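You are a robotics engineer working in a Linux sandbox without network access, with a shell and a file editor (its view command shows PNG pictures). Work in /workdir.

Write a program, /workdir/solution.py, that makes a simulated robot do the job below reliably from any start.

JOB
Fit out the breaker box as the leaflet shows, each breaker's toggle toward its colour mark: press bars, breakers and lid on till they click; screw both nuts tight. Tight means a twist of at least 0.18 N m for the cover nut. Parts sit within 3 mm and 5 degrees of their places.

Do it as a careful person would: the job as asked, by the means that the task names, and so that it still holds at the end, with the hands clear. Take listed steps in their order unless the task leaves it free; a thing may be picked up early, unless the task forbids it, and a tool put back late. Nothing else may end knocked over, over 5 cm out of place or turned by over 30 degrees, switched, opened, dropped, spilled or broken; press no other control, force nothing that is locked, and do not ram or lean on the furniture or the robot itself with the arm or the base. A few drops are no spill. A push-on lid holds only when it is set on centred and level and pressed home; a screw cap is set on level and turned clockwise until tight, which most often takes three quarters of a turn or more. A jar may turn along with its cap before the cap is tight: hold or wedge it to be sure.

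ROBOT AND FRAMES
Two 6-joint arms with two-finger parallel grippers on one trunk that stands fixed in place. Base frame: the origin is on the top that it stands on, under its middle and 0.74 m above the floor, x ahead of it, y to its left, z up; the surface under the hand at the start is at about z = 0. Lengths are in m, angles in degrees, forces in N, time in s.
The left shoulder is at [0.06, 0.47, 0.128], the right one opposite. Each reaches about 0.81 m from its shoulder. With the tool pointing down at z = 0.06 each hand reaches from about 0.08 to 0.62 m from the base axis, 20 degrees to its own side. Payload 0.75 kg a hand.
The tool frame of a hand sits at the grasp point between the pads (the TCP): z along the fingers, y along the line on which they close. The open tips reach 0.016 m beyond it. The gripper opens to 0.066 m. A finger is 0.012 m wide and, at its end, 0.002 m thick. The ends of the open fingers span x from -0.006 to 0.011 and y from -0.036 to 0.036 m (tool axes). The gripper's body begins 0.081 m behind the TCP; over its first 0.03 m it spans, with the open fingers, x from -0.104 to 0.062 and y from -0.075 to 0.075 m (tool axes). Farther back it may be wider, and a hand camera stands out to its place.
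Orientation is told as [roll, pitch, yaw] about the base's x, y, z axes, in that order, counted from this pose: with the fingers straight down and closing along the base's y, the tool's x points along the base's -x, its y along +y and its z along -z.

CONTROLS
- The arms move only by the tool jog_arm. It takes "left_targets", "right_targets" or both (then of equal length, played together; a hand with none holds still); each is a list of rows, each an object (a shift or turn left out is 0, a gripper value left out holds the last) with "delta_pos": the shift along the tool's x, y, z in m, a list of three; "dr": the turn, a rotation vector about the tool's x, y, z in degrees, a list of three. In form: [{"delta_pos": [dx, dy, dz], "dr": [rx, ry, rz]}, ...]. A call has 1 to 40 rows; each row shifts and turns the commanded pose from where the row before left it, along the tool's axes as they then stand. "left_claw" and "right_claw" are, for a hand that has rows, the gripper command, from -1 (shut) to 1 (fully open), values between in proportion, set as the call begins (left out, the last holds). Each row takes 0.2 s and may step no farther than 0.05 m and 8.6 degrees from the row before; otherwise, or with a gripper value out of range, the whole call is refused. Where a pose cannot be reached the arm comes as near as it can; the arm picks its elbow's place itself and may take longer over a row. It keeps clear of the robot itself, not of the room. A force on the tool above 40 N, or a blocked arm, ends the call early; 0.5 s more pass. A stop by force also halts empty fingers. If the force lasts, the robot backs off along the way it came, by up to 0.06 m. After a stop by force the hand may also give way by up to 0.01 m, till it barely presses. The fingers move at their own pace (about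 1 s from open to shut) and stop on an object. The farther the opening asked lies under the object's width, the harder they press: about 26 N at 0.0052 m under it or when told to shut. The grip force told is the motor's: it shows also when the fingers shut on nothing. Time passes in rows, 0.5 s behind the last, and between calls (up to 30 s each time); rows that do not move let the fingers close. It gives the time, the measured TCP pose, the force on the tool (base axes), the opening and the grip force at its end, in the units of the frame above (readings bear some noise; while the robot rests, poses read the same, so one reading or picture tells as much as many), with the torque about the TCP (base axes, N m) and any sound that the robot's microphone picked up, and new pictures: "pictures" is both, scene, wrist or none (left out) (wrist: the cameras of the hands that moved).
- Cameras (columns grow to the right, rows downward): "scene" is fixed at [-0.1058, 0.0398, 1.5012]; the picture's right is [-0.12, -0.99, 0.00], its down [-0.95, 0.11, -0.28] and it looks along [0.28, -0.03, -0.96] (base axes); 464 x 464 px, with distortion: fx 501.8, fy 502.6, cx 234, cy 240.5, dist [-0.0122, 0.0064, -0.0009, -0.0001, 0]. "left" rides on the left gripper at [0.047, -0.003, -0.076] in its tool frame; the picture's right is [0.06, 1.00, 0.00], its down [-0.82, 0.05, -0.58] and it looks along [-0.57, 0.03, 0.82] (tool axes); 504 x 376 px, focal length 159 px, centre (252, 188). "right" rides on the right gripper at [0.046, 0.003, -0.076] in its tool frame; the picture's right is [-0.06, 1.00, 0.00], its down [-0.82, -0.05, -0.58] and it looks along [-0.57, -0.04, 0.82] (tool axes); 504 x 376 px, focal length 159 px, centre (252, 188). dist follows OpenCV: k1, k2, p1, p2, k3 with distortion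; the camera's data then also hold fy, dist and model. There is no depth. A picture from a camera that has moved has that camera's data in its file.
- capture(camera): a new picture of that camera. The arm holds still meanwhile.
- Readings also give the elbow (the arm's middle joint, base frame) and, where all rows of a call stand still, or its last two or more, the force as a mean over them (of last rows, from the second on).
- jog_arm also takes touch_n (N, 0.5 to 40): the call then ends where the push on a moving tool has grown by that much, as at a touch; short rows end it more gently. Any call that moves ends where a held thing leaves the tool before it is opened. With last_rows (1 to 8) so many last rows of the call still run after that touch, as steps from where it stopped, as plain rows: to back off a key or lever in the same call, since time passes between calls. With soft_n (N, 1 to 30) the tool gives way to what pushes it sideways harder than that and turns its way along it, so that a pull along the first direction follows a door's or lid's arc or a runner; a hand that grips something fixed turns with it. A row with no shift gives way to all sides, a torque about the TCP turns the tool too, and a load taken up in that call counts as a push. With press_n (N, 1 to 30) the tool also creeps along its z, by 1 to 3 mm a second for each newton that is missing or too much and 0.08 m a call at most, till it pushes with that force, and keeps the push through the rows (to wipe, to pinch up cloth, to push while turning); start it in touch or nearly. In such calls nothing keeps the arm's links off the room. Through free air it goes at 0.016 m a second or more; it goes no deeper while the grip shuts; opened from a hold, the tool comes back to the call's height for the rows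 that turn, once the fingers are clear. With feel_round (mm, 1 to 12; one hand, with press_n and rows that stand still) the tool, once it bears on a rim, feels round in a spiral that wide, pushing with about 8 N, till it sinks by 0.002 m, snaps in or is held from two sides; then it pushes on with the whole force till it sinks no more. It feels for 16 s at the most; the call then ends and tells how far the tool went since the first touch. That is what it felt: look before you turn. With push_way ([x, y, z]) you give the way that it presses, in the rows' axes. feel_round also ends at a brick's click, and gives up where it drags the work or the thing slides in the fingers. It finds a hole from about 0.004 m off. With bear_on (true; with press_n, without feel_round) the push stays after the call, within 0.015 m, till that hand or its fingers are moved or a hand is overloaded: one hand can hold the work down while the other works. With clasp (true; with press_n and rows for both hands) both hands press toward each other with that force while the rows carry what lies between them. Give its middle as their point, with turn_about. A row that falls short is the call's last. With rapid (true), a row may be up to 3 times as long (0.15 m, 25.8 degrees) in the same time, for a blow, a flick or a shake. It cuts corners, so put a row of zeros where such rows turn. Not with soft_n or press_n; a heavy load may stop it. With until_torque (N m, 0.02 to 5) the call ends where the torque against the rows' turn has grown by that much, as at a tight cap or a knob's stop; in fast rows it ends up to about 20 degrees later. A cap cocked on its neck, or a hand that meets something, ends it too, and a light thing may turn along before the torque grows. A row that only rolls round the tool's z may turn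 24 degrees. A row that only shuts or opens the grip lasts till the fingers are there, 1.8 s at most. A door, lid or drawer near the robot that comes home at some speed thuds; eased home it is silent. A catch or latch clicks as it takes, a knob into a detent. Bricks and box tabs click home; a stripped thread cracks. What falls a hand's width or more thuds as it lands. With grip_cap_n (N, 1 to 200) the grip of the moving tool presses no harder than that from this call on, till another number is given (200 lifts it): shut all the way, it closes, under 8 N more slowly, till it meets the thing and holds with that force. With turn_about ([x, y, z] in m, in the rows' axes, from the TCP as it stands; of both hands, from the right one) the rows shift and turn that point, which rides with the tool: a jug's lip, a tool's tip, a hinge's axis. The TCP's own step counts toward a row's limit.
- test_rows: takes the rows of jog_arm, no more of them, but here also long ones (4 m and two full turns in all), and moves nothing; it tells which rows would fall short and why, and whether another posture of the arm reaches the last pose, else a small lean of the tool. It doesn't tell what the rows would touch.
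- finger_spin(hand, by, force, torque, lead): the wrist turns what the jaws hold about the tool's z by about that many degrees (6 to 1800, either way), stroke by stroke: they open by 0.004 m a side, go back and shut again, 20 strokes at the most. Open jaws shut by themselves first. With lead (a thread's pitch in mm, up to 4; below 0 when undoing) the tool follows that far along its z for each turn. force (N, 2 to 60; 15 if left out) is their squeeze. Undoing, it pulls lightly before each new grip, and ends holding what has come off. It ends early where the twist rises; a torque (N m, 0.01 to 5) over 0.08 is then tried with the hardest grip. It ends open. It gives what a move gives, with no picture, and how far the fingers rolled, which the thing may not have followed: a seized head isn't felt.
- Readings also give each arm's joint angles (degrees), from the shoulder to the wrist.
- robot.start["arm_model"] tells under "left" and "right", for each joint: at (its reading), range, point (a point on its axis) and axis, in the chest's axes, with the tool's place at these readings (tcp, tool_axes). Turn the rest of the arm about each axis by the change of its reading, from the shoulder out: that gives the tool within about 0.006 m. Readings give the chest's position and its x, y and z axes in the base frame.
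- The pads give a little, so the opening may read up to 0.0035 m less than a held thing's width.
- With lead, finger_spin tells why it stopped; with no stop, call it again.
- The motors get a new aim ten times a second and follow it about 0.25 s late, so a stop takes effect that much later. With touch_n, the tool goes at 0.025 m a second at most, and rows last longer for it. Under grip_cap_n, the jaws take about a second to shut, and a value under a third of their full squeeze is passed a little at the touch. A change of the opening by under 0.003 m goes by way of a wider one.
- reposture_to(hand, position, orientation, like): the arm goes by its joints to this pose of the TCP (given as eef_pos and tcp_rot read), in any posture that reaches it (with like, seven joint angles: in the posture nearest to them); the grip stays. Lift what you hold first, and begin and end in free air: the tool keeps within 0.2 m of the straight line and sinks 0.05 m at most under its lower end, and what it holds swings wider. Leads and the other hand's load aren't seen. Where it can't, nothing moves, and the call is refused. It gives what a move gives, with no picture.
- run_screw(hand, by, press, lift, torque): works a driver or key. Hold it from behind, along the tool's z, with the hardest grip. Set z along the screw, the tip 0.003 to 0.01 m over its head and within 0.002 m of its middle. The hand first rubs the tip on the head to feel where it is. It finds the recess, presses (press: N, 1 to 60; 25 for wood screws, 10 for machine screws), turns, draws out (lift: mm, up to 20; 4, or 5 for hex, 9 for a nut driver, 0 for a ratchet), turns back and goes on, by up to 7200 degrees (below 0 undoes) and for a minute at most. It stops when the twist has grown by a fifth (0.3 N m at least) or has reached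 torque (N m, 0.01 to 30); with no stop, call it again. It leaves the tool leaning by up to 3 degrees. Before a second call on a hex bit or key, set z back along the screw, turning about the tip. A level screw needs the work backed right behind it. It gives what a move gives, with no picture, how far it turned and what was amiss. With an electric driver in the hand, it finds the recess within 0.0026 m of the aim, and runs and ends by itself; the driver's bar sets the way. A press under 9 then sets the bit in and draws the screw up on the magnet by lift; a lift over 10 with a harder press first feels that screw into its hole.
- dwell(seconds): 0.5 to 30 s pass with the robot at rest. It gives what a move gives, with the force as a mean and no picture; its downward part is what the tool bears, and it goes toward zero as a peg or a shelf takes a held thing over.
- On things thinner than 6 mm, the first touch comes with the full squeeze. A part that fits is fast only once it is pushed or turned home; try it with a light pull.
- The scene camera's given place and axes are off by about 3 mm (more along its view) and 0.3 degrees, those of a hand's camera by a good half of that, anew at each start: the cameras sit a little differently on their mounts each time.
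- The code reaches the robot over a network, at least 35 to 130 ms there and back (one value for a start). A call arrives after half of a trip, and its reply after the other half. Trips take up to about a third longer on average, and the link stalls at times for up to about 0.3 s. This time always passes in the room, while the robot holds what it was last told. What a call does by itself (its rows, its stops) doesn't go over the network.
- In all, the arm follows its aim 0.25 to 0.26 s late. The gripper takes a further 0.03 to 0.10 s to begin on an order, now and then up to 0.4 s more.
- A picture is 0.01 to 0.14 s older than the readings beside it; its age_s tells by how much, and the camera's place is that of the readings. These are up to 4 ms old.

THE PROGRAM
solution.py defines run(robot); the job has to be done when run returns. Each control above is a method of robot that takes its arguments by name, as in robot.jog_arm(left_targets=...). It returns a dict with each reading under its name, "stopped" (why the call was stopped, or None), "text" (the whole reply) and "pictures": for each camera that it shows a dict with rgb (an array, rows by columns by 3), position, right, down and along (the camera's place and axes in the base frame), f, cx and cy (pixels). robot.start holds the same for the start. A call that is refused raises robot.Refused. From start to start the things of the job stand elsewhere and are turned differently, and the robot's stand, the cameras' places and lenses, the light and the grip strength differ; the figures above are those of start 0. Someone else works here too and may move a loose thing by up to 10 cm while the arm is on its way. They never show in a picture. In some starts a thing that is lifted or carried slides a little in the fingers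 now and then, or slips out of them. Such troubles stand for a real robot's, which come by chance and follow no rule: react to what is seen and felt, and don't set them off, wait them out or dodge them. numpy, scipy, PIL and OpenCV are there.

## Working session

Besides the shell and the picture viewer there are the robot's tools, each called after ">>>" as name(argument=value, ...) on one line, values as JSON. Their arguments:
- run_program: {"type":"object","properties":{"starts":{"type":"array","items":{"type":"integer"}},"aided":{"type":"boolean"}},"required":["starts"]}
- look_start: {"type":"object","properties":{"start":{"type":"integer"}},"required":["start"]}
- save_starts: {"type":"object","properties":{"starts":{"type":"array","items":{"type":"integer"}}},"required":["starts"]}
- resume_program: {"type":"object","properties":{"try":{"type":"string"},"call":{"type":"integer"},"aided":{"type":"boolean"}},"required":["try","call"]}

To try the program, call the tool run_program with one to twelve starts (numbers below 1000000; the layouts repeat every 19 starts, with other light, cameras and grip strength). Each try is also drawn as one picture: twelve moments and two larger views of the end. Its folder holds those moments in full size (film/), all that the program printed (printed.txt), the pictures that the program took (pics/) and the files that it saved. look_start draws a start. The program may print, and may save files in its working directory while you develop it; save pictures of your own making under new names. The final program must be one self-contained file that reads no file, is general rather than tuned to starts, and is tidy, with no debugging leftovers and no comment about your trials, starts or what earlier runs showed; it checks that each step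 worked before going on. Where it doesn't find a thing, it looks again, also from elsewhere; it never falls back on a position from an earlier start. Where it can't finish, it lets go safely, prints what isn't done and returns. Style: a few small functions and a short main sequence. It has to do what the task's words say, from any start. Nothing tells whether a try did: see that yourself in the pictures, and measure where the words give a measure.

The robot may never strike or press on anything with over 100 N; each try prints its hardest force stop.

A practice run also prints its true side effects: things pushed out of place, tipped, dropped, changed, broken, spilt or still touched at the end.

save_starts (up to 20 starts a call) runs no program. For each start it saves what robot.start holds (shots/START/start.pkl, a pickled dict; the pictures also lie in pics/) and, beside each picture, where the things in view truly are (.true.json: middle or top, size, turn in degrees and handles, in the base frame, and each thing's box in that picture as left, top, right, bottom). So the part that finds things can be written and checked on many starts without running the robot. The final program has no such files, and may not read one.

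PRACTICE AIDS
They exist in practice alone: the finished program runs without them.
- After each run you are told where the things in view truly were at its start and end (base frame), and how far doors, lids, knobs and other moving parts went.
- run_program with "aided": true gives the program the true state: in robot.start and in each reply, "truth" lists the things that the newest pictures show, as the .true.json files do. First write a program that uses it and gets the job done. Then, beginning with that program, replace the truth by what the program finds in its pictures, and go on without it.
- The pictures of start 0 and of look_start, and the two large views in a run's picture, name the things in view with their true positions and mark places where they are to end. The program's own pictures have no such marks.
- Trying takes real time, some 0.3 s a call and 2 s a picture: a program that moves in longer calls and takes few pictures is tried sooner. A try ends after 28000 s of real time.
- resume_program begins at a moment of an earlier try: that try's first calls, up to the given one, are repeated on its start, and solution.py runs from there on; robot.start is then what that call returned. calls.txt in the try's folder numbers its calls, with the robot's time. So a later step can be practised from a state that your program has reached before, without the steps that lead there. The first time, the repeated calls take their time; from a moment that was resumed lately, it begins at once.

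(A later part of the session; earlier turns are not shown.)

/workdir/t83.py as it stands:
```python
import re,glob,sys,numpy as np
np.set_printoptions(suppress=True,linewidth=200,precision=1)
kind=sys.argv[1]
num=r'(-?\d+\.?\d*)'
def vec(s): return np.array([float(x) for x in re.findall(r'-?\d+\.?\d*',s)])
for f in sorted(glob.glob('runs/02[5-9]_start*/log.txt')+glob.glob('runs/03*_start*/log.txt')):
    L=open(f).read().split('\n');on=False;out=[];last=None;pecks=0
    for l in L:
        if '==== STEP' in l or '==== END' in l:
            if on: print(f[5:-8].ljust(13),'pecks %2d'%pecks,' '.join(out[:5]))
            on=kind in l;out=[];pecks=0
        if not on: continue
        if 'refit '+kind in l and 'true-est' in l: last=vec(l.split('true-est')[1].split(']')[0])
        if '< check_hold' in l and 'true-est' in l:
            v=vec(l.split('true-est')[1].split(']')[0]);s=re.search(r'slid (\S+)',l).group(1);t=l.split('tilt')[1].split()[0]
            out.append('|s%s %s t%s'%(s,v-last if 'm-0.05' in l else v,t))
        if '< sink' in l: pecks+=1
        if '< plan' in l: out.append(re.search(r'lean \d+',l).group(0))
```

>>> run_program(starts=[84,85,86,87,89,90,91,92,94,95,96,99], aided=true)

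```text
start 84: the program ran to its end; ended at 1292 s after 805 calls; force stops 0; side effects: none; picture: runs/029_start84/film.png
truly, at the start (base frame, m): busbar comb middle [0.46, 0.075, 0.024], turned -90.0 degrees; breaker box cover middle [0.336, 0.469, 0.049], turned 167.0 degrees; earth terminal bar middle [0.457, 0.331, 0.021], turned -129.0 degrees; neutral terminal bar middle [0.476, 0.256, 0.021], turned -25.0 degrees; main breaker block middle [0.154, -0.174, 0.046], turned -178.0 degrees; twenty amp breaker middle [0.395, -0.14, 0.046], turned -90.0 degrees; ten amp breaker middle [0.25, -0.26, 0.046], turned -90.0 degrees; sixteen amp breaker middle [0.25, -0.14, 0.046], turned -90.0 degrees; sixteen amp breaker middle [0.395, -0.26, 0.046], turned -90.0 degrees; twenty amp breaker middle [0.25, -0.32, 0.046], turned -90.0 degrees; ten amp breaker middle [0.395, -0.2, 0.046], turned -90.0 degrees; sixteen amp breaker middle [0.25, -0.2, 0.046], turned -90.0 degrees; cover nut middle [0.39, 0.207, 0.019], turned 179.0 degrees; window lid middle [0.316, 0.307, 0.021], turned -154.0 degrees; breaker box back middle [0.265, 0.075, 0.052], turned -90.0 degrees; breaker box work board middle [0.325, 0.075, 0.01], turned -90.0 degrees
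truly, at the end (base frame, m): breaker box cover middle [0.263, 0.075, 0.059], turned 90.0 degrees; main breaker block middle [0.264, 0.138, 0.054], turned -90.0 degrees; twenty amp breaker middle [0.264, 0.038, 0.054], turned -90.0 degrees; ten amp breaker middle [0.264, 0.02, 0.054], turned -90.0 degrees; sixteen amp breaker middle [0.264, 0.001, 0.054], turned -90.0 degrees; sixteen amp breaker middle [0.264, 0.056, 0.054], turned -90.0 degrees; twenty amp breaker middle [0.264, 0.111, 0.054], turned -90.0 degrees; ten amp breaker middle [0.264, 0.092, 0.054], turned -90.0 degrees; sixteen amp breaker middle [0.264, 0.074, 0.054], turned -90.0 degrees; cover nut middle [0.264, 0.199, 0.09], turned 17.0 degrees; cover nut middle [0.264, -0.051, 0.09], turned 38.0 degrees; window lid middle [0.263, 0.075, 0.099], turned 90.0 degrees; breaker box back middle [0.264, 0.074, 0.052], turned -90.0 degrees; breaker box work board middle [0.324, 0.075, 0.01], turned -90.0 degrees

start 85: the program ran to its end; ended at 945 s after 600 calls; force stops 0; side effects: none; picture: runs/029_start85/film.png
truly, at the start (base frame, m): busbar comb middle [0.46, -0.025, 0.024], turned -90.0 degrees; breaker box cover middle [0.341, 0.365, 0.045], turned -15.0 degrees; earth terminal bar middle [0.417, -0.001, 0.021], turned -151.0 degrees; neutral terminal bar middle [0.349, -0.21, 0.021], turned -178.0 degrees; main breaker block middle [0.155, -0.322, 0.046], turned 27.0 degrees; twenty amp breaker middle [0.395, -0.24, 0.046], turned -90.0 degrees; ten amp breaker middle [0.25, -0.36, 0.046], turned -90.0 degrees; sixteen amp breaker middle [0.25, -0.24, 0.046], turned -90.0 degrees; sixteen amp breaker middle [0.395, -0.36, 0.046], turned -90.0 degrees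; twenty amp breaker middle [0.25, -0.42, 0.046], turned -90.0 degrees; ten amp breaker middle [0.395, -0.3, 0.046], turned -90.0 degrees; sixteen amp breaker middle [0.25, -0.3, 0.046], turned -90.0 degrees; cover nut middle [0.207, 0.148, 0.019], turned -11.0 degrees; cover nut middle [0.388, -0.086, 0.019], turned -164.0 degrees; window lid middle [0.325, 0.187, 0.021], turned 0.0 degrees; breaker box back middle [0.265, -0.025, 0.052], turned -90.0 degrees
truly, at the end (base frame, m): breaker box cover middle [0.263, -0.026, 0.059], turned -90.0 degrees; main breaker block middle [0.263, 0.038, 0.054], turned -90.0 degrees; twenty amp breaker middle [0.263, -0.062, 0.054], turned -90.0 degrees; ten amp breaker middle [0.263, -0.08, 0.054], turned -90.0 degrees; sixteen amp breaker middle [0.263, -0.098, 0.054], turned -90.0 degrees; sixteen amp breaker middle [0.263, -0.044, 0.054], turned -90.0 degrees; twenty amp breaker middle [0.263, 0.011, 0.054], turned -90.0 degrees; ten amp breaker middle [0.263, -0.007, 0.054], turned -90.0 degrees; sixteen amp breaker middle [0.263, -0.025, 0.054], turned -90.0 degrees; cover nut middle [0.263, 0.1, 0.09], turned -6.0 degrees; cover nut middle [0.263, -0.15, 0.09], turned -29.0 degrees; window lid middle [0.263, -0.026, 0.099], turned -90.0 degrees; breaker box back middle [0.263, -0.025, 0.052], turned -90.0 degrees; breaker box work board middle [0.324, -0.025, 0.01], turned -90.0 degrees

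start 86: the program ran to its end; ended at 1371 s after 871 calls; force stops 0; side effects: none; picture: runs/029_start86/film.png
truly, at the start (base frame, m): busbar comb middle [0.46, 0.025, 0.024], turned -90.0 degrees; breaker box cover middle [0.396, 0.45, 0.043], turned 175.0 degrees; earth terminal bar middle [0.485, -0.153, 0.021], turned 61.0 degrees; neutral terminal bar middle [0.405, 0.07, 0.021], turned -90.0 degrees; main breaker block middle [0.449, -0.392, 0.046], turned 82.0 degrees; twenty amp breaker middle [0.395, -0.19, 0.046], turned -90.0 degrees; ten amp breaker middle [0.25, -0.31, 0.046], turned -90.0 degrees; sixteen amp breaker middle [0.25, -0.19, 0.046], turned -90.0 degrees; sixteen amp breaker middle [0.395, -0.31, 0.046], turned -90.0 degrees; twenty amp breaker middle [0.25, -0.37, 0.046], turned -90.0 degrees; ten amp breaker middle [0.395, -0.25, 0.046], turned -90.0 degrees; sixteen amp breaker middle [0.25, -0.25, 0.046], turned -90.0 degrees; cover nut middle [0.203, 0.242, 0.019], turned -22.0 degrees; cover nut middle [0.42, -0.125, 0.019], turned 149.0 degrees; window lid middle [0.325, 0.237, 0.021], turned 0.0 degrees; breaker box work board middle [0.325, 0.025, 0.01], turned -90.0 degrees
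truly, at the end (base frame, m): breaker box cover middle [0.264, 0.025, 0.059], turned 90.0 degrees; main breaker block middle [0.264, 0.089, 0.054], turned -90.0 degrees; twenty amp breaker middle [0.264, 0.062, 0.054], turned -90.0 degrees; ten amp breaker middle [0.264, -0.029, 0.054], turned -90.0 degrees; sixteen amp breaker middle [0.264, -0.047, 0.054], turned -90.0 degrees; sixteen amp breaker middle [0.264, 0.025, 0.054], turned -90.0 degrees; twenty amp breaker middle [0.264, -0.011, 0.054], turned -90.0 degrees; ten amp breaker middle [0.264, 0.044, 0.054], turned -90.0 degrees; sixteen amp breaker middle [0.264, 0.007, 0.054], turned -90.0 degrees; cover nut middle [0.264, 0.15, 0.09], turned -168.0 degrees; cover nut middle [0.263, -0.1, 0.09], turned -80.0 degrees; window lid middle [0.264, 0.025, 0.099], turned -90.0 degrees; breaker box back middle [0.264, 0.025, 0.052], turned -90.0 degrees; breaker box work board middle [0.324, 0.025, 0.01], turned -90.0 degrees
[195] Mishap: the red breaker has slid in the fingers.

start 87: the program ran to its end; ended at 1550 s after 923 calls; force stops 0; side effects: none; picture: runs/029_start87/film.png
truly, at the start (base frame, m): busbar comb middle [0.51, 0.025, 0.024], turned -90.0 degrees; breaker box cover middle [0.377, 0.436, 0.045], turned 35.0 degrees; earth terminal bar middle [0.476, 0.146, 0.021], turned -145.0 degrees; neutral terminal bar middle [0.457, 0.085, 0.021], turned -172.0 degrees; main breaker block middle [0.483, -0.423, 0.046], turned -91.0 degrees; twenty amp breaker middle [0.445, -0.19, 0.046], turned -90.0 degrees; ten amp breaker middle [0.3, -0.31, 0.046], turned -90.0 degrees; sixteen amp breaker middle [0.3, -0.19, 0.046], turned -90.0 degrees; sixteen amp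 breaker middle [0.445, -0.31, 0.046], turned -90.0 degrees; twenty amp breaker middle [0.3, -0.37, 0.046], turned -90.0 degrees; ten amp breaker middle [0.445, -0.25, 0.046], turned -90.0 degrees; sixteen amp breaker middle [0.3, -0.25, 0.046], turned -90.0 degrees; cover nut middle [0.455, 0.041, 0.019], turned 23.0 degrees; cover nut middle [0.438, -0.357, 0.019], turned 3.0 degrees; window lid middle [0.375, 0.237, 0.021], turned 0.0 degrees; breaker box back middle [0.315, 0.025, 0.052], turned -90.0 degrees
truly, at the end (base frame, m): breaker box cover middle [0.314, 0.025, 0.059], turned -90.0 degrees; main breaker block middle [0.314, 0.088, 0.054], turned -90.0 degrees; twenty amp breaker middle [0.314, -0.012, 0.054], turned -90.0 degrees; ten amp breaker middle [0.314, -0.031, 0.054], turned -90.0 degrees; sixteen amp breaker middle [0.314, -0.049, 0.054], turned -90.0 degrees; sixteen amp breaker middle [0.314, 0.006, 0.054], turned -90.0 degrees; twenty amp breaker middle [0.314, 0.06, 0.054], turned -90.0 degrees; ten amp breaker middle [0.314, 0.042, 0.054], turned -90.0 degrees; sixteen amp breaker middle [0.314, 0.024, 0.054], turned -90.0 degrees; cover nut middle [0.314, 0.149, 0.09], turned 149.0 degrees; cover nut middle [0.314, -0.101, 0.09], turned -160.0 degrees; window lid middle [0.314, 0.025, 0.099], turned -90.0 degrees; breaker box back middle [0.314, 0.024, 0.052], turned -90.0 degrees
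[751] Mishap: no nut is to be seen.
[772] Mishap: the nut is not where it was.

start 89: the program ran to its end; ended at 1107 s after 687 calls; force stops 0; side effects: none; picture: runs/029_start89/film.png
truly, at the start (base frame, m): busbar comb middle [0.46, 0.075, 0.024], turned -90.0 degrees; breaker box cover middle [0.386, 0.491, 0.045], turned 150.0 degrees; earth terminal bar middle [0.424, 0.15, 0.021], turned -116.0 degrees; neutral terminal bar middle [0.393, -0.064, 0.021], turned -62.0 degrees; main breaker block middle [0.485, -0.374, 0.043], turned 151.0 degrees; twenty amp breaker middle [0.395, -0.14, 0.046], turned -90.0 degrees; ten amp breaker middle [0.25, -0.26, 0.046], turned -90.0 degrees; sixteen amp breaker middle [0.25, -0.14, 0.046], turned -90.0 degrees; sixteen amp breaker middle [0.395, -0.26, 0.046], turned -90.0 degrees; twenty amp breaker middle [0.25, -0.32, 0.046], turned -90.0 degrees; ten amp breaker middle [0.395, -0.2, 0.046], turned -90.0 degrees; sixteen amp breaker middle [0.25, -0.2, 0.046], turned -90.0 degrees; cover nut middle [0.243, 0.299, 0.019], turned 157.0 degrees; cover nut middle [0.384, -0.317, 0.019], turned -106.0 degrees; window lid middle [0.398, 0.278, 0.021], turned -5.0 degrees; breaker box work board middle [0.325, 0.075, 0.01], turned -90.0 degrees
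truly, at the end (base frame, m): breaker box cover middle [0.264, 0.075, 0.059], turned 90.0 degrees; main breaker block middle [0.265, 0.138, 0.054], turned -90.0 degrees; twenty amp breaker middle [0.265, 0.038, 0.054], turned -90.0 degrees; ten amp breaker middle [0.264, 0.019, 0.054], turned -90.0 degrees; sixteen amp breaker middle [0.265, 0.056, 0.054], turned -90.0 degrees; sixteen amp breaker middle [0.264, 0.001, 0.054], turned -90.0 degrees; twenty amp breaker middle [0.265, 0.11, 0.054], turned -90.0 degrees; ten amp breaker middle [0.265, 0.092, 0.054], turned -90.0 degrees; sixteen amp breaker middle [0.265, 0.074, 0.054], turned -90.0 degrees; cover nut middle [0.265, 0.199, 0.09], turned 163.0 degrees; cover nut middle [0.264, -0.051, 0.09], turned -71.0 degrees; window lid middle [0.264, 0.075, 0.099], turned -90.0 degrees; breaker box back middle [0.265, 0.074, 0.052], turned -90.0 degrees; breaker box work board middle [0.325, 0.075, 0.01], turned -90.0 degrees
[393] Mishap: the cover has slid in the fingers.
[395] Mishap: the cover is no longer held as it was.

start 90: the program ran to its end; ended at 1118 s after 721 calls; force stops 0; side effects: none; picture: runs/029_start90/film.png
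truly, at the start (base frame, m): busbar comb middle [0.51, -0.025, 0.024], turned -90.0 degrees; breaker box cover middle [0.385, 0.413, 0.045], turned -140.0 degrees; earth terminal bar middle [0.43, -0.173, 0.021], turned 78.0 degrees; neutral terminal bar middle [0.464, 0.029, 0.021], turned -124.0 degrees; main breaker block middle [0.499, -0.53, 0.037], turned 87.0 degrees; twenty amp breaker middle [0.445, -0.24, 0.046], turned -90.0 degrees; ten amp breaker middle [0.3, -0.36, 0.046], turned -90.0 degrees; sixteen amp breaker middle [0.3, -0.24, 0.046], turned -90.0 degrees; sixteen amp breaker middle [0.445, -0.36, 0.046], turned -90.0 degrees; twenty amp breaker middle [0.3, -0.42, 0.046], turned -90.0 degrees; ten amp breaker middle [0.445, -0.3, 0.046], turned -90.0 degrees; sixteen amp breaker middle [0.3, -0.3, 0.046], turned -90.0 degrees; cover nut middle [0.544, 0.1, 0.019], turned 104.0 degrees; cover nut middle [0.429, 0.099, 0.019], turned 175.0 degrees; window lid middle [0.375, 0.187, 0.021], turned 0.0 degrees; breaker box back middle [0.315, -0.025, 0.052], turned -90.0 degrees
truly, at the end (base frame, m): breaker box cover middle [0.312, -0.022, 0.059], turned 90.0 degrees; main breaker block middle [0.312, 0.041, 0.054], turned -90.0 degrees; twenty amp breaker middle [0.312, -0.059, 0.054], turned -90.0 degrees; ten amp breaker middle [0.312, -0.077, 0.054], turned -90.0 degrees; sixteen amp breaker middle [0.312, -0.095, 0.054], turned -90.0 degrees; sixteen amp breaker middle [0.312, -0.04, 0.054], turned -90.0 degrees; twenty amp breaker middle [0.312, 0.014, 0.054], turned -90.0 degrees; ten amp breaker middle [0.312, -0.004, 0.054], turned -90.0 degrees; sixteen amp breaker middle [0.312, -0.022, 0.054], turned -90.0 degrees; cover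 nut middle [0.312, -0.147, 0.09], turned 40.0 degrees; cover nut middle [0.312, 0.103, 0.09], turned -117.0 degrees; window lid middle [0.312, -0.022, 0.099], turned -90.0 degrees; breaker box back middle [0.312, -0.022, 0.052], turned -90.0 degrees

start 91: the program ran to its end; ended at 1254 s after 744 calls; force stops 0; side effects: none; picture: runs/029_start91/film.png
truly, at the start (base frame, m): busbar comb middle [0.51, 0.075, 0.024], turned -90.0 degrees; breaker box cover middle [0.399, 0.507, 0.045], turned -172.0 degrees; earth terminal bar middle [0.452, 0.159, 0.021], turned 58.0 degrees; neutral terminal bar middle [0.543, -0.218, 0.021], turned -93.0 degrees; main breaker block middle [0.412, -0.446, 0.037], turned 116.0 degrees; twenty amp breaker middle [0.445, -0.14, 0.046], turned -90.0 degrees; ten amp breaker middle [0.3, -0.26, 0.046], turned -90.0 degrees; sixteen amp breaker middle [0.3, -0.14, 0.046], turned -90.0 degrees; sixteen amp breaker middle [0.445, -0.26, 0.046], turned -90.0 degrees; twenty amp breaker middle [0.3, -0.32, 0.046], turned -90.0 degrees; ten amp breaker middle [0.445, -0.2, 0.046], turned -90.0 degrees; sixteen amp breaker middle [0.3, -0.2, 0.046], turned -90.0 degrees; cover nut middle [0.499, 0.319, 0.019], turned -176.0 degrees; cover nut middle [0.272, -0.1, 0.019], turned 159.0 degrees; window lid middle [0.375, 0.287, 0.021], turned 0.0 degrees; breaker box back middle [0.315, 0.075, 0.052], turned -90.0 degrees
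truly, at the end (base frame, m): breaker box cover middle [0.314, 0.075, 0.059], turned 90.0 degrees; main breaker block middle [0.314, 0.138, 0.054], turned -90.0 degrees; twenty amp breaker middle [0.314, 0.038, 0.054], turned -90.0 degrees; ten amp breaker middle [0.314, 0.093, 0.054], turned -90.0 degrees; sixteen amp breaker middle [0.314, 0.002, 0.054], turned -90.0 degrees; sixteen amp breaker middle [0.314, 0.075, 0.054], turned -90.0 degrees; twenty amp breaker middle [0.314, 0.111, 0.054], turned -90.0 degrees; ten amp breaker middle [0.314, 0.02, 0.054], turned -90.0 degrees; sixteen amp breaker middle [0.314, 0.057, 0.054], turned -90.0 degrees; cover nut middle [0.314, 0.2, 0.09], turned 13.0 degrees; cover nut middle [0.314, -0.05, 0.09], turned -17.0 degrees; window lid middle [0.314, 0.075, 0.099], turned -90.0 degrees; breaker box back middle [0.314, 0.075, 0.052], turned -90.0 degrees; breaker box work board middle [0.375, 0.075, 0.01], turned -90.0 degrees

start 92: the program ran to its end; ended at 1124 s after 671 calls; force stops 0; side effects: none; picture: runs/029_start92/film.png
truly, at the start (base frame, m): busbar comb middle [0.51, -0.075, 0.024], turned -90.0 degrees; breaker box cover middle [0.398, 0.321, 0.045], turned -154.0 degrees; earth terminal bar middle [0.451, -0.148, 0.021], turned 171.0 degrees; neutral terminal bar middle [0.538, -0.223, 0.021], turned -85.0 degrees; main breaker block middle [0.525, -0.359, 0.046], turned -4.0 degrees; twenty amp breaker middle [0.445, -0.29, 0.046], turned -90.0 degrees; ten amp breaker middle [0.3, -0.41, 0.046], turned -90.0 degrees; sixteen amp breaker middle [0.3, -0.29, 0.046], turned -90.0 degrees; sixteen amp breaker middle [0.445, -0.41, 0.046], turned -90.0 degrees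; twenty amp breaker middle [0.3, -0.47, 0.046], turned -90.0 degrees; ten amp breaker middle [0.445, -0.35, 0.046], turned -90.0 degrees; sixteen amp breaker middle [0.3, -0.35, 0.046], turned -90.0 degrees; cover nut middle [0.457, 0.076, 0.019], turned 51.0 degrees; cover nut middle [0.443, 0.028, 0.019], turned -103.0 degrees; window lid middle [0.375, 0.137, 0.021], turned 0.0 degrees; breaker box back middle [0.315, -0.075, 0.052], turned -90.0 degrees
truly, at the end (base frame, m): breaker box cover middle [0.314, -0.076, 0.059], turned 90.0 degrees; main breaker block middle [0.314, -0.012, 0.054], turned -90.0 degrees; twenty amp breaker middle [0.314, -0.112, 0.054], turned -91.0 degrees; ten amp breaker middle [0.314, -0.13, 0.054], turned -90.0 degrees; sixteen amp breaker middle [0.314, -0.149, 0.054], turned -91.0 degrees; sixteen amp breaker middle [0.314, -0.076, 0.054], turned -90.0 degrees; twenty amp breaker middle [0.314, -0.039, 0.054], turned -90.0 degrees; ten amp breaker middle [0.314, -0.058, 0.054], turned -90.0 degrees; sixteen amp breaker middle [0.314, -0.094, 0.054], turned -91.0 degrees; cover nut middle [0.315, 0.049, 0.09], turned -4.0 degrees; cover nut middle [0.313, -0.201, 0.09], turned 115.0 degrees; window lid middle [0.314, -0.076, 0.099], turned 90.0 degrees; breaker box back middle [0.314, -0.076, 0.052], turned -90.0 degrees; breaker box work board middle [0.374, -0.076, 0.01], turned -90.0 degrees

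start 94: the program ran to its end; ended at 1089 s after 691 calls; force stops 0; side effects: none; picture: runs/029_start94/film.png
truly, at the start (base frame, m): busbar comb middle [0.51, 0.025, 0.024], turned -90.0 degrees; breaker box cover middle [0.45, 0.403, 0.044], turned -1.0 degrees; earth terminal bar middle [0.532, -0.257, 0.021], turned 40.0 degrees; neutral terminal bar middle [0.464, 0.042, 0.021], turned -117.0 degrees; main breaker block middle [0.406, -0.439, 0.043], turned 180.0 degrees; twenty amp breaker middle [0.445, -0.19, 0.046], turned -90.0 degrees; ten amp breaker middle [0.3, -0.31, 0.046], turned -90.0 degrees; sixteen amp breaker middle [0.3, -0.19, 0.046], turned -90.0 degrees; sixteen amp breaker middle [0.445, -0.31, 0.046], turned -90.0 degrees; twenty amp breaker middle [0.3, -0.37, 0.046], turned -90.0 degrees; ten amp breaker middle [0.445, -0.25, 0.046], turned -90.0 degrees; sixteen amp breaker middle [0.3, -0.25, 0.046], turned -90.0 degrees; cover nut middle [0.524, 0.201, 0.019], turned 123.0 degrees; cover nut middle [0.529, -0.189, 0.019], turned -170.0 degrees; window lid middle [0.375, 0.237, 0.021], turned 0.0 degrees; breaker box back middle [0.315, 0.025, 0.052], turned -90.0 degrees
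truly, at the end (base frame, m): breaker box cover middle [0.312, 0.024, 0.059], turned -90.0 degrees; main breaker block middle [0.313, 0.088, 0.054], turned -90.0 degrees; twenty amp breaker middle [0.313, -0.012, 0.054], turned -90.0 degrees; ten amp breaker middle [0.313, -0.031, 0.054], turned -90.0 degrees; sixteen amp breaker middle [0.313, -0.049, 0.054], turned -90.0 degrees; sixteen amp breaker middle [0.313, 0.024, 0.054], turned -90.0 degrees; twenty amp breaker middle [0.313, 0.06, 0.054], turned -90.0 degrees; ten amp breaker middle [0.313, 0.042, 0.054], turned -90.0 degrees; sixteen amp breaker middle [0.313, 0.006, 0.054], turned -90.0 degrees; cover nut middle [0.313, 0.149, 0.09], turned -135.0 degrees; cover nut middle [0.312, -0.101, 0.09], turned -164.0 degrees; window lid middle [0.312, 0.024, 0.099], turned -90.0 degrees; breaker box back middle [0.313, 0.024, 0.052], turned -90.0 degrees

start 95: the program ran to its end; ended at 1268 s after 831 calls; force stops 0; side effects: none; picture: runs/029_start95/film.png
truly, at the start (base frame, m): busbar comb middle [0.46, -0.025, 0.024], turned -90.0 degrees; breaker box cover middle [0.341, 0.36, 0.045], turned -10.0 degrees; earth terminal bar middle [0.416, -0.047, 0.021], turned -117.0 degrees; neutral terminal bar middle [0.405, 0.057, 0.021], turned 18.0 degrees; main breaker block middle [0.459, -0.467, 0.043], turned -11.0 degrees; twenty amp breaker middle [0.395, -0.24, 0.046], turned -90.0 degrees; ten amp breaker middle [0.25, -0.36, 0.046], turned -90.0 degrees; sixteen amp breaker middle [0.25, -0.24, 0.046], turned -90.0 degrees; sixteen amp breaker middle [0.395, -0.36, 0.046], turned -90.0 degrees; twenty amp breaker middle [0.25, -0.42, 0.046], turned -90.0 degrees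; ten amp breaker middle [0.395, -0.3, 0.046], turned -90.0 degrees; sixteen amp breaker middle [0.25, -0.3, 0.046], turned -90.0 degrees; cover nut middle [0.485, -0.225, 0.019], turned -66.0 degrees; cover nut middle [0.169, -0.26, 0.019], turned 153.0 degrees; window lid middle [0.384, 0.186, 0.021], turned -9.0 degrees; breaker box back middle [0.265, -0.025, 0.052], turned -90.0 degrees
truly, at the end (base frame, m): breaker box cover middle [0.265, -0.024, 0.059], turned -90.0 degrees; main breaker block middle [0.265, 0.039, 0.054], turned -90.0 degrees; twenty amp breaker middle [0.265, -0.061, 0.054], turned -90.0 degrees; ten amp breaker middle [0.265, -0.079, 0.054], turned -90.0 degrees; sixteen amp breaker middle [0.265, -0.097, 0.054], turned -90.0 degrees; sixteen amp breaker middle [0.265, -0.043, 0.054], turned -90.0 degrees; twenty amp breaker middle [0.265, 0.012, 0.054], turned -90.0 degrees; ten amp breaker middle [0.265, -0.006, 0.054], turned -90.0 degrees; sixteen amp breaker middle [0.265, -0.024, 0.054], turned -90.0 degrees; cover nut middle [0.265, -0.149, 0.09], turned 82.0 degrees; cover nut middle [0.265, 0.101, 0.09], turned 58.0 degrees; window lid middle [0.265, -0.024, 0.099], turned -90.0 degrees; breaker box back middle [0.265, -0.024, 0.052], turned -90.0 degrees; breaker box work board middle [0.324, -0.024, 0.01], turned -90.0 degrees
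[686] Mishap: the lid is not where it was.

start 96: the program ran to its end; ended at 904 s after 583 calls; force stops 0; side effects: none; picture: runs/029_start96/film.png
truly, at the start (base frame, m): busbar comb middle [0.51, -0.075, 0.024], turned -90.0 degrees; breaker box cover middle [0.302, 0.326, 0.045], turned 27.0 degrees; earth terminal bar middle [0.453, -0.103, 0.021], turned -134.0 degrees; neutral terminal bar middle [0.482, -0.029, 0.021], turned -78.0 degrees; main breaker block middle [0.335, -0.622, 0.037], turned 48.0 degrees; twenty amp breaker middle [0.445, -0.29, 0.046], turned -90.0 degrees; ten amp breaker middle [0.3, -0.41, 0.046], turned -90.0 degrees; sixteen amp breaker middle [0.3, -0.29, 0.046], turned -90.0 degrees; sixteen amp breaker middle [0.445, -0.41, 0.046], turned -90.0 degrees; twenty amp breaker middle [0.3, -0.47, 0.046], turned -90.0 degrees; ten amp breaker middle [0.445, -0.35, 0.046], turned -90.0 degrees; sixteen amp breaker middle [0.3, -0.35, 0.046], turned -90.0 degrees; cover nut middle [0.494, 0.131, 0.019], turned 61.0 degrees; cover nut middle [0.47, -0.25, 0.019], turned 132.0 degrees; window lid middle [0.375, 0.137, 0.021], turned 0.0 degrees; breaker box back middle [0.315, -0.075, 0.052], turned -90.0 degrees
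truly, at the end (base frame, m): breaker box cover middle [0.314, -0.076, 0.059], turned 90.0 degrees; main breaker block middle [0.314, -0.011, 0.054], turned -90.0 degrees; twenty amp breaker middle [0.314, -0.112, 0.054], turned -90.0 degrees; ten amp breaker middle [0.314, -0.057, 0.054], turned -90.0 degrees; sixteen amp breaker middle [0.314, -0.148, 0.054], turned -90.0 degrees; sixteen amp breaker middle [0.314, -0.093, 0.054], turned -90.0 degrees; twenty amp breaker middle [0.314, -0.039, 0.054], turned -90.0 degrees; ten amp breaker middle [0.314, -0.13, 0.054], turned -90.0 degrees; sixteen amp breaker middle [0.314, -0.075, 0.054], turned -90.0 degrees; cover nut middle [0.314, 0.05, 0.09], turned 96.0 degrees; cover nut middle [0.314, -0.2, 0.09], turned 101.0 degrees; window lid middle [0.314, -0.076, 0.099], turned 90.0 degrees; breaker box back middle [0.314, -0.075, 0.052], turned -90.0 degrees; breaker box work board middle [0.375, -0.075, 0.01], turned -90.0 degrees

start 99: the program ran to its end; ended at 1318 s after 845 calls; force stops 0; side effects: none; picture: runs/029_start99/film.png
truly, at the start (base frame, m): busbar comb middle [0.46, 0.075, 0.024], turned -90.0 degrees; breaker box cover middle [0.356, 0.519, 0.045], turned 5.0 degrees; earth terminal bar middle [0.523, -0.198, 0.017], turned -31.0 degrees; neutral terminal bar middle [0.439, 0.289, 0.021], turned -61.0 degrees; main breaker block middle [0.347, -0.415, 0.042], turned -15.0 degrees; twenty amp breaker middle [0.395, -0.14, 0.046], turned -90.0 degrees; ten amp breaker middle [0.25, -0.26, 0.046], turned -90.0 degrees; sixteen amp breaker middle [0.25, -0.14, 0.046], turned -90.0 degrees; sixteen amp breaker middle [0.395, -0.26, 0.046], turned -90.0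 degrees; twenty amp breaker middle [0.25, -0.32, 0.046], turned -90.0 degrees; ten amp breaker middle [0.395, -0.2, 0.046], turned -90.0 degrees; sixteen amp breaker middle [0.25, -0.2, 0.046], turned -90.0 degrees; cover nut middle [0.468, 0.192, 0.019], turned -125.0 degrees; cover nut middle [0.382, 0.18, 0.019], turned -152.0 degrees; window lid middle [0.287, 0.303, 0.021], turned -180.0 degrees; breaker box work board middle [0.325, 0.075, 0.01], turned -90.0 degrees
truly, at the end (base frame, m): breaker box cover middle [0.263, 0.074, 0.059], turned -90.0 degrees; main breaker block middle [0.263, 0.138, 0.054], turned -89.0 degrees; twenty amp breaker middle [0.263, 0.038, 0.054], turned -90.0 degrees; ten amp breaker middle [0.263, 0.02, 0.054], turned -90.0 degrees; sixteen amp breaker middle [0.263, 0.001, 0.054], turned -89.0 degrees; sixteen amp breaker middle [0.263, 0.056, 0.054], turned -90.0 degrees; twenty amp breaker middle [0.263, 0.111, 0.054], turned -89.0 degrees; ten amp breaker middle [0.263, 0.092, 0.054], turned -89.0 degrees; sixteen amp breaker middle [0.263, 0.074, 0.054], turned -89.0 degrees; cover nut middle [0.262, -0.051, 0.09], turned -160.0 degrees; cover nut middle [0.263, 0.199, 0.09], turned 10.0 degrees; window lid middle [0.263, 0.074, 0.099], turned 90.0 degrees; breaker box back middle [0.263, 0.074, 0.052], turned -90.0 degrees; breaker box work board middle [0.323, 0.075, 0.01], turned -90.0 degrees
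[95] Mishap: stopped in row 4 (right hand): the held thing left the tool; the commanded pose is now the measured one.
```

```bash
cd /workdir; grep -h PROBE runs/029_start*/log.txt | cut -c1-250; grep -c crack runs/029_start*/log.txt | tr '\n' ' '; for k in comb lid; do python3 t83.py $k | grep 029 | sed 's/  */ /g; s/\[ /[/g; s/ \]/]/g' | cut -c1-120; done
```

```text
[669 1073]   PROBE -144.4/-0.26/22.0 -144.6/-0.09/- -144.6/-0.02/- -144.5/0.11/22.0 -144.3/0.2/- -143.9/0.27/- -143.5/0.25/21.0 -142.8/0.34/- -142.3/0.33/- -141.7/0.3/19.0 -140.9/0.37/- -140.5/0.31/- -140.0/0.34/18.0 -139.3/0.38/- -138.9/0.38/-
[768 1232]   PROBE -137.2/-0.2/43.0 -137.4/-0.05/- -137.4/0.06/- -137.2/0.16/43.0 -137.0/0.19/- -136.7/0.22/- -135.8/0.28/42.0 -135.4/0.26/- -134.9/0.32/- -134.4/0.36/40.0 -133.9/0.33/- -133.5/0.37/- -132.8/0.36/39.0 -132.1/0.33/- -131.7/0.34/-
[477 746]   PROBE -149.7/-0.29/-2.0 -150.5/-0.17/- -150.6/0.01/- -150.5/0.13/-1.0 -150.0/0.17/- -149.9/0.23/- -149.4/0.33/-2.0 -148.7/0.32/- -148.1/0.34/- -147.5/0.37/-4.0 -147.1/0.34/- -146.6/0.33/- -146.2/0.35/-5.0 -145.2/0.37/- -144.6/0.33/-
[566 892]   PROBE -150.0/-0.23/-24.0 -150.4/-0.03/- -150.3/0.08/- -150.3/0.14/-24.0 -150.1/0.29/- -149.8/0.36/- -149.4/0.36/-25.0 -148.1/0.33/- -147.8/0.39/- -147.4/0.43/-27.0 -146.3/0.41/- -145.9/0.41/- -145.5/0.41/-28.0 -144.6/0.36/- -144.1/0.37/-
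[734 1148]   PROBE -137.2/0.03/-162.0 -137.4/0.11/- -137.3/0.19/- -137.1/0.33/-163.0 -136.5/0.38/- -135.9/0.37/- -135.3/0.39/-164.0 -134.8/0.37/- -134.2/0.38/- -133.7/0.36/-166.0 -133.3/0.38/- -132.5/0.42/- -131.9/0.4/-167.0 -131.4/0.38/- -131.0/0.46
[833 1313]   PROBE -109.6/-0.35/-76.0 -109.9/-0.06/- -109.9/0.0/- -109.9/0.08/-76.0 -109.6/0.31/- -109.2/0.26/- -108.5/0.29/-77.0 -108.1/0.32/- -107.4/0.33/- -106.9/0.34/-78.0 -106.2/0.35/- -105.7/0.37/- -105.5/0.33/-79.0 -104.9/0.34/- -104.4/0.4/-
[746 1274]   PROBE -137.4/-0.28/155.0 -137.6/-0.08/- -137.6/0.07/- -137.5/0.2/155.0 -137.1/0.25/- -136.7/0.27/- -136.3/0.31/154.0 -135.5/0.31/- -134.9/0.32/- -134.5/0.31/152.0 -133.9/0.34/- -133.2/0.34/- -132.6/0.37/150.0 -132.0/0.36/- -131.5/0.43/-
[878 1487]   PROBE -151.8/-0.17/-156.0 -152.0/0.02/- -152.0/0.08/- -151.9/0.2/-156.0 -151.5/0.24/- -151.1/0.35/- -150.5/0.34/-157.0 -150.0/0.32/- -149.2/0.28/- -148.9/0.33/-158.0 -148.1/0.33/- -147.4/0.33/- -146.8/0.3/-159.0 -146.4/0.25/- -145.8/0.35
[530 849]   PROBE -149.1/-0.24/167.0 -149.6/-0.06/- -149.5/0.12/- -149.2/0.2/167.0 -149.1/0.17/- -148.4/0.3/- -147.8/0.4/166.0 -147.3/0.37/- -146.8/0.35/- -146.4/0.37/165.0 -145.8/0.35/- -145.1/0.33/- -144.7/0.32/164.0 -144.2/0.41/- -143.0/0.31/-
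[646 1040]   PROBE -114.7/-0.13/-67.0 -114.9/0.04/- -114.7/0.17/- -114.4/0.27/-67.0 -113.9/0.23/- -113.5/0.29/- -112.8/0.31/-68.0 -112.4/0.21/- -111.6/0.29/- -111.0/0.33/-69.0 -110.6/0.25/- -110.1/0.34/- -109.4/0.32/-70.0 -108.7/0.29/- -108.4/0.31/-
[586 914]   PROBE -141.3/-0.3/-113.0 -141.6/-0.09/- -141.7/0.0/- -141.6/0.11/-113.0 -141.4/0.2/- -141.1/0.27/- -140.7/0.39/-114.0 -140.3/0.36/- -139.2/0.41/- -138.7/0.41/-115.0 -138.3/0.39/- -137.8/0.46/- -137.3/0.47/-116.0 -136.7/0.42/- -136.2/0.47/
[687 1066]   PROBE -148.6/-0.47/43.0 -149.2/-0.16/- -149.2/0.01/- -149.2/0.09/43.0 -149.1/0.15/- -148.7/0.28/- -148.4/0.33/43.0 -148.1/0.33/- -147.0/0.41/- -146.7/0.38/42.0 -146.2/0.46/- -145.9/0.47/- -145.4/0.42/40.0 -144.9/0.44/- -143.8/0.39/-
[615 1041]   PROBE -151.7/-0.3/15.0 -151.9/-0.1/- -151.9/0.07/- -151.7/0.16/15.0 -151.4/0.19/- -151.3/0.22/- -150.7/0.28/15.0 -150.2/0.22/- -148.9/0.3/- -148.7/0.26/14.0 -148.4/0.25/- -147.6/0.28/- -146.9/0.25/13.0 -146.0/0.24/- -145.9/0.21/-
[712 1202]   PROBE -131.5/-0.38/-12.0 -131.9/-0.18/- -132.0/0.01/- -131.9/0.11/-12.0 -131.8/0.19/- -131.3/0.29/- -130.9/0.34/-13.0 -130.3/0.38/- -129.8/0.38/- -129.2/0.37/-14.0 -128.7/0.35/- -128.3/0.35/- -127.6/0.38/-16.0 -126.9/0.39/- -126.4/0.36/-
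[523 870]   PROBE -126.0/-0.41/-1.0 -126.5/-0.16/- -126.5/0.02/- -126.4/0.11/0.0 -126.3/0.17/- -125.8/0.24/- -125.5/0.28/-1.0 -124.9/0.29/- -124.4/0.33/- -124.0/0.34/-2.0 -123.2/0.33/- -122.8/0.35/- -122.3/0.37/-3.0 -121.9/0.41/- -121.2/0.41/-
[634 1058]   PROBE -139.1/-0.25/118.0 -139.3/-0.03/- -139.4/0.03/- -139.3/0.19/118.0 -139.1/0.3/- -138.7/0.26/- -138.0/0.35/117.0 -137.4/0.38/- -136.9/0.37/- -136.5/0.36/116.0 -136.1/0.42/- -135.3/0.42/- -134.6/0.37/115.0 -134.2/0.36/- -133.4/0.42/-
[544 860]   PROBE -150.3/-0.24/-132.0 -150.6/-0.06/- -150.6/0.03/- -150.5/0.13/-132.0 -150.2/0.24/- -149.5/0.32/- -149.2/0.26/-133.0 -148.2/0.24/- -147.9/0.25/- -147.5/0.23/-134.0 -146.5/0.25/- -146.2/0.25/- -145.8/0.3/-135.0 -144.6/0.23/- -144.4/0.2
[640 1015]   PROBE -122.0/-0.18/-159.0 -122.1/0.02/- -122.1/0.1/- -122.0/0.19/-159.0 -121.4/0.28/- -121.1/0.22/- -120.3/0.34/-161.0 -119.9/0.28/- -119.5/0.35/- -118.6/0.33/-162.0 -118.2/0.24/- -117.9/0.36/- -117.4/0.31/-163.0 -116.9/0.37/- -116.1/0.3
[582 922]   PROBE -146.5/-0.42/61.0 -146.9/-0.15/- -147.0/0.02/- -147.0/0.11/62.0 -146.9/0.19/- -146.6/0.28/- -146.3/0.29/61.0 -145.5/0.33/- -144.9/0.33/- -144.3/0.38/60.0 -143.9/0.38/- -143.3/0.36/- -142.7/0.35/59.0 -142.3/0.43/- -141.8/0.39/-
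[678 1076]   PROBE -135.5/-0.17/85.0 -135.6/0.02/- -135.7/0.09/- -135.7/0.2/85.0 -135.4/0.26/- -134.9/0.33/- -134.3/0.33/84.0 -133.4/0.27/- -133.2/0.37/- -132.3/0.36/83.0 -131.8/0.36/- -131.3/0.4/- -130.6/0.32/83.0 -130.4/0.34/- -129.5/0.41/-
[443 695]   PROBE -134.0/-0.26/100.0 -134.2/-0.08/- -134.3/0.03/- -134.2/0.09/100.0 -134.0/0.26/- -133.7/0.27/- -132.9/0.36/99.0 -132.4/0.33/- -131.9/0.37/- -131.5/0.38/98.0 -131.0/0.37/- -130.6/0.44/- -130.0/0.45/97.0 -129.1/0.45/- -128.7/0.39/-
[535 836]   PROBE -153.2/-0.16/105.0 -153.4/0.06/- -153.4/0.14/- -153.2/0.23/105.0 -152.9/0.3/- -152.7/0.3/- -152.2/0.35/104.0 -151.2/0.34/- -150.5/0.31/- -150.1/0.33/103.0 -149.3/0.3/- -149.0/0.35/- -148.2/0.28/102.0 -147.4/0.33/- -147.1/0.33/-
[711 1091]   PROBE -134.9/-0.38/13.0 -135.4/-0.17/- -135.4/-0.1/- -135.4/0.12/13.0 -134.7/0.18/- -134.7/0.17/- -134.6/0.29/13.0 -134.3/0.38/- -133.9/0.36/- -132.7/0.4/12.0 -132.2/0.39/- -132.0/0.38/- -131.2/0.39/11.0 -130.7/0.38/- -130.2/0.48/-
[809 1261]   PROBE -121.6/-0.24/-155.0 -121.9/-0.08/- -121.9/0.06/- -121.8/0.19/-155.0 -121.1/0.18/- -120.7/0.27/- -120.4/0.28/-156.0 -119.6/0.27/- -119.3/0.24/- -118.7/0.31/-158.0 -118.1/0.33/- -117.6/0.33/- -116.7/0.32/-159.0 -116.3/0.3/- -115.9/0.
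runs/029_start84/log.txt:0 runs/029_start85/log.txt:0 runs/029_start86/log.txt:0 runs/029_start87/log.txt:0 runs/029_start89/log.txt:0 runs/029_start90/log.txt:0 runs/029_start91/log.txt:0 runs/029_start92/log.txt:0 runs/029_start94/log.txt:0 runs/029_start95/log.txt:0 runs/029_start96/log.txt:0 runs/029_start99/log.txt:0 029_start84 pecks 1 lean 10 |s0.1 [0.3 -0.5 -0.4] t0 |s0.0 [1.8 -3.5 -1.7] t1 |s0.0 [1.5 -4. -0.5] t0
029_start85 pecks 1 lean 20 |s0.4 [0.6 -0.4 -0.8] t1 |s0.0 [0.7 0.5 -0.2] t1 |s0.0 [0.9 0.4 -1.] t1
029_start86 pecks 1 lean 20 |s0.6 [0. 0.7 -0.8] t0 |s0.0 [3.8 -1.7 1.3] t1 |s0.0 [4. -1.3 1.3] t0
029_start87 pecks 1 lean 25 |s0.1 [0.5 0.4 -0.1] t1 |s0.0 [1.4 2.9 1.] t0 |s0.0 [0.5 3.1 0.4] t0
029_start89 pecks 1 lean 10 |s0.2 [0. -0.2 0.3] t0 |s0.0 [-1. -1.6 -0.6] t1 |s0.0 [-0.8 -0.9 0.3] t0
029_start90 pecks 1 lean 25 |s0.1 [1.2 -2. -0.6] t3 |s0.0 [8.2 -2.6 -1.1] t0 |s0.0 [9. -2.3 0.1] t0
029_start91 pecks 1 lean 20 |s0.1 [0.7 0.8 -0.5] t0 |s0.0 [-1.4 7.1 0.4] t0 |s0.0 [-1.3 7.2 0.4] t0
029_start92 pecks 1 lean 20 |s0.1 [-0.4 0. 0.2] t0 |s0.0 [0.9 -1. 0.1] t1 |s0.0 [0.6 -1.1 0.2] t0
029_start94 pecks 1 lean 25 |s0.1 [0.3 0.6 0.4] t1 |s0.0 [9. -0.4 0.3] t0 |s0.0 [8.4 -0.6 0.5] t0
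029_start95 pecks 2 lean 20 |s0.4 [-0.1 0.4 -1.] t0 |s0.0 [1.2 3.3 1.] t1 |s0.0 [1.1 2.9 1.3] t0 |s0.0 [1.3 4. 0.6] t1
029_start96 pecks 1 lean 20 |s0.3 [0.3 0.9 -0.6] t0 |s0.0 [-5. 0.4 -0.4] t1 |s0.0 [-5.1 1.1 -0.6] t1
029_start99 pecks 5 lean 10 |s0.1 [0.5 0.2 -0.8] t1 |s0.0 [1.5 -2.5 -4.6] t1 |s0.0 [1.5 -2.6 -4.3] t1 |s0.0 [1.7 -2.8 -4
029_start84 pecks 2 lean 0 |s0.5 [0.9 -0.1 -1.] t0 |s0.0 [0.2 -3.6 -0.4] t1 |s0.0 [-0.1 -3.3 -1.3] t1 |s0.0 [0.6 -3.6 -0
029_start85 pecks 1 lean 10 |s0.4 [1.4 0. 0.] t0 |s0.0 [-0.8 -2.2 -0.8] t1 |s0.0 [-0.8 -1.9 -1.2] t0
029_start86 pecks 2 lean 0 |s0.3 [0.2 0.3 -1.] t1 |s0.0 [2.6 -1. -0.6] t1 |s0.0 [2.8 -1.3 -1.] t0 |s0.0 [2. -0.7 -0.3] t
029_start87 pecks 2 lean 5 |s0.2 [-0.3 0. 0.3] t1 |s0.0 [0.7 3.1 -0.7] t0 |s0.0 [-0.1 2.6 -1.1] t0 |s0.0 [0.9 3.3 -1.1] 
029_start89 pecks 3 lean 0 |s0.3 [-0.4 0.1 -0.2] t0 |s0.0 [-1.3 -1.7 -0.4] t0 |s0.0 [-1.1 -1.8 -0.3] t0 |s0.0 [-1.6 -1.5
029_start90 pecks 1 lean 10 |s0.7 [0.2 0.5 -0.8] t0 |s0.0 [5.6 0.6 -0.7] t0 |s0.0 [4.9 0.7 -0.8] t1
029_start91 pecks 1 lean 0 |s0.4 [-0.2 0.5 -0.6] t0 |s0.0 [-2.4 6.5 -0.7] t0 |s0.0 [-2.1 7. -0.7] t0
029_start92 pecks 2 lean 25 |s0.4 [0. 0.8 -0.6] t1 |s0.0 [0.1 -1.3 -0.6] t0 |s0.0 [-0.3 -1.3 -0.1] t0 |s0.0 [0. -1. 0.1]
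029_start94 pecks 3 lean 0 |s0.2 [-0.7 0.4 0.1] t0 |s0.0 [6.3 -0.1 -0.7] t0 |s0.0 [6.4 0.3 -1.2] t1 |s0.0 [5.9 -0.2 -0.8
029_start95 pecks 14 lean 10 lean 10 |s0.8 [2.7 -0.9 -1.4] t1 |s0.0 [0.8 0.9 -1.6] t1 |s0.0 [0.8 0.8 -1.2] t1
029_start96 pecks 3 lean 25 |s0.5 [-0.1 -0.1 -0.9] t0 |s0.0 [-6. 0.2 -1.9] t1 |s0.0 [-5.8 -0.2 -0.4] t0 |s0.0 [-5.4 0.5 
029_start99 pecks 2 lean 0 |s0.6 [0.4 0. -0.2] t1 |s0.0 [-0.7 -4. -0.3] t1 |s0.0 [-0.2 -4.7 -0.8] t0 |s0.0 [-0. -4.9 -0.
```

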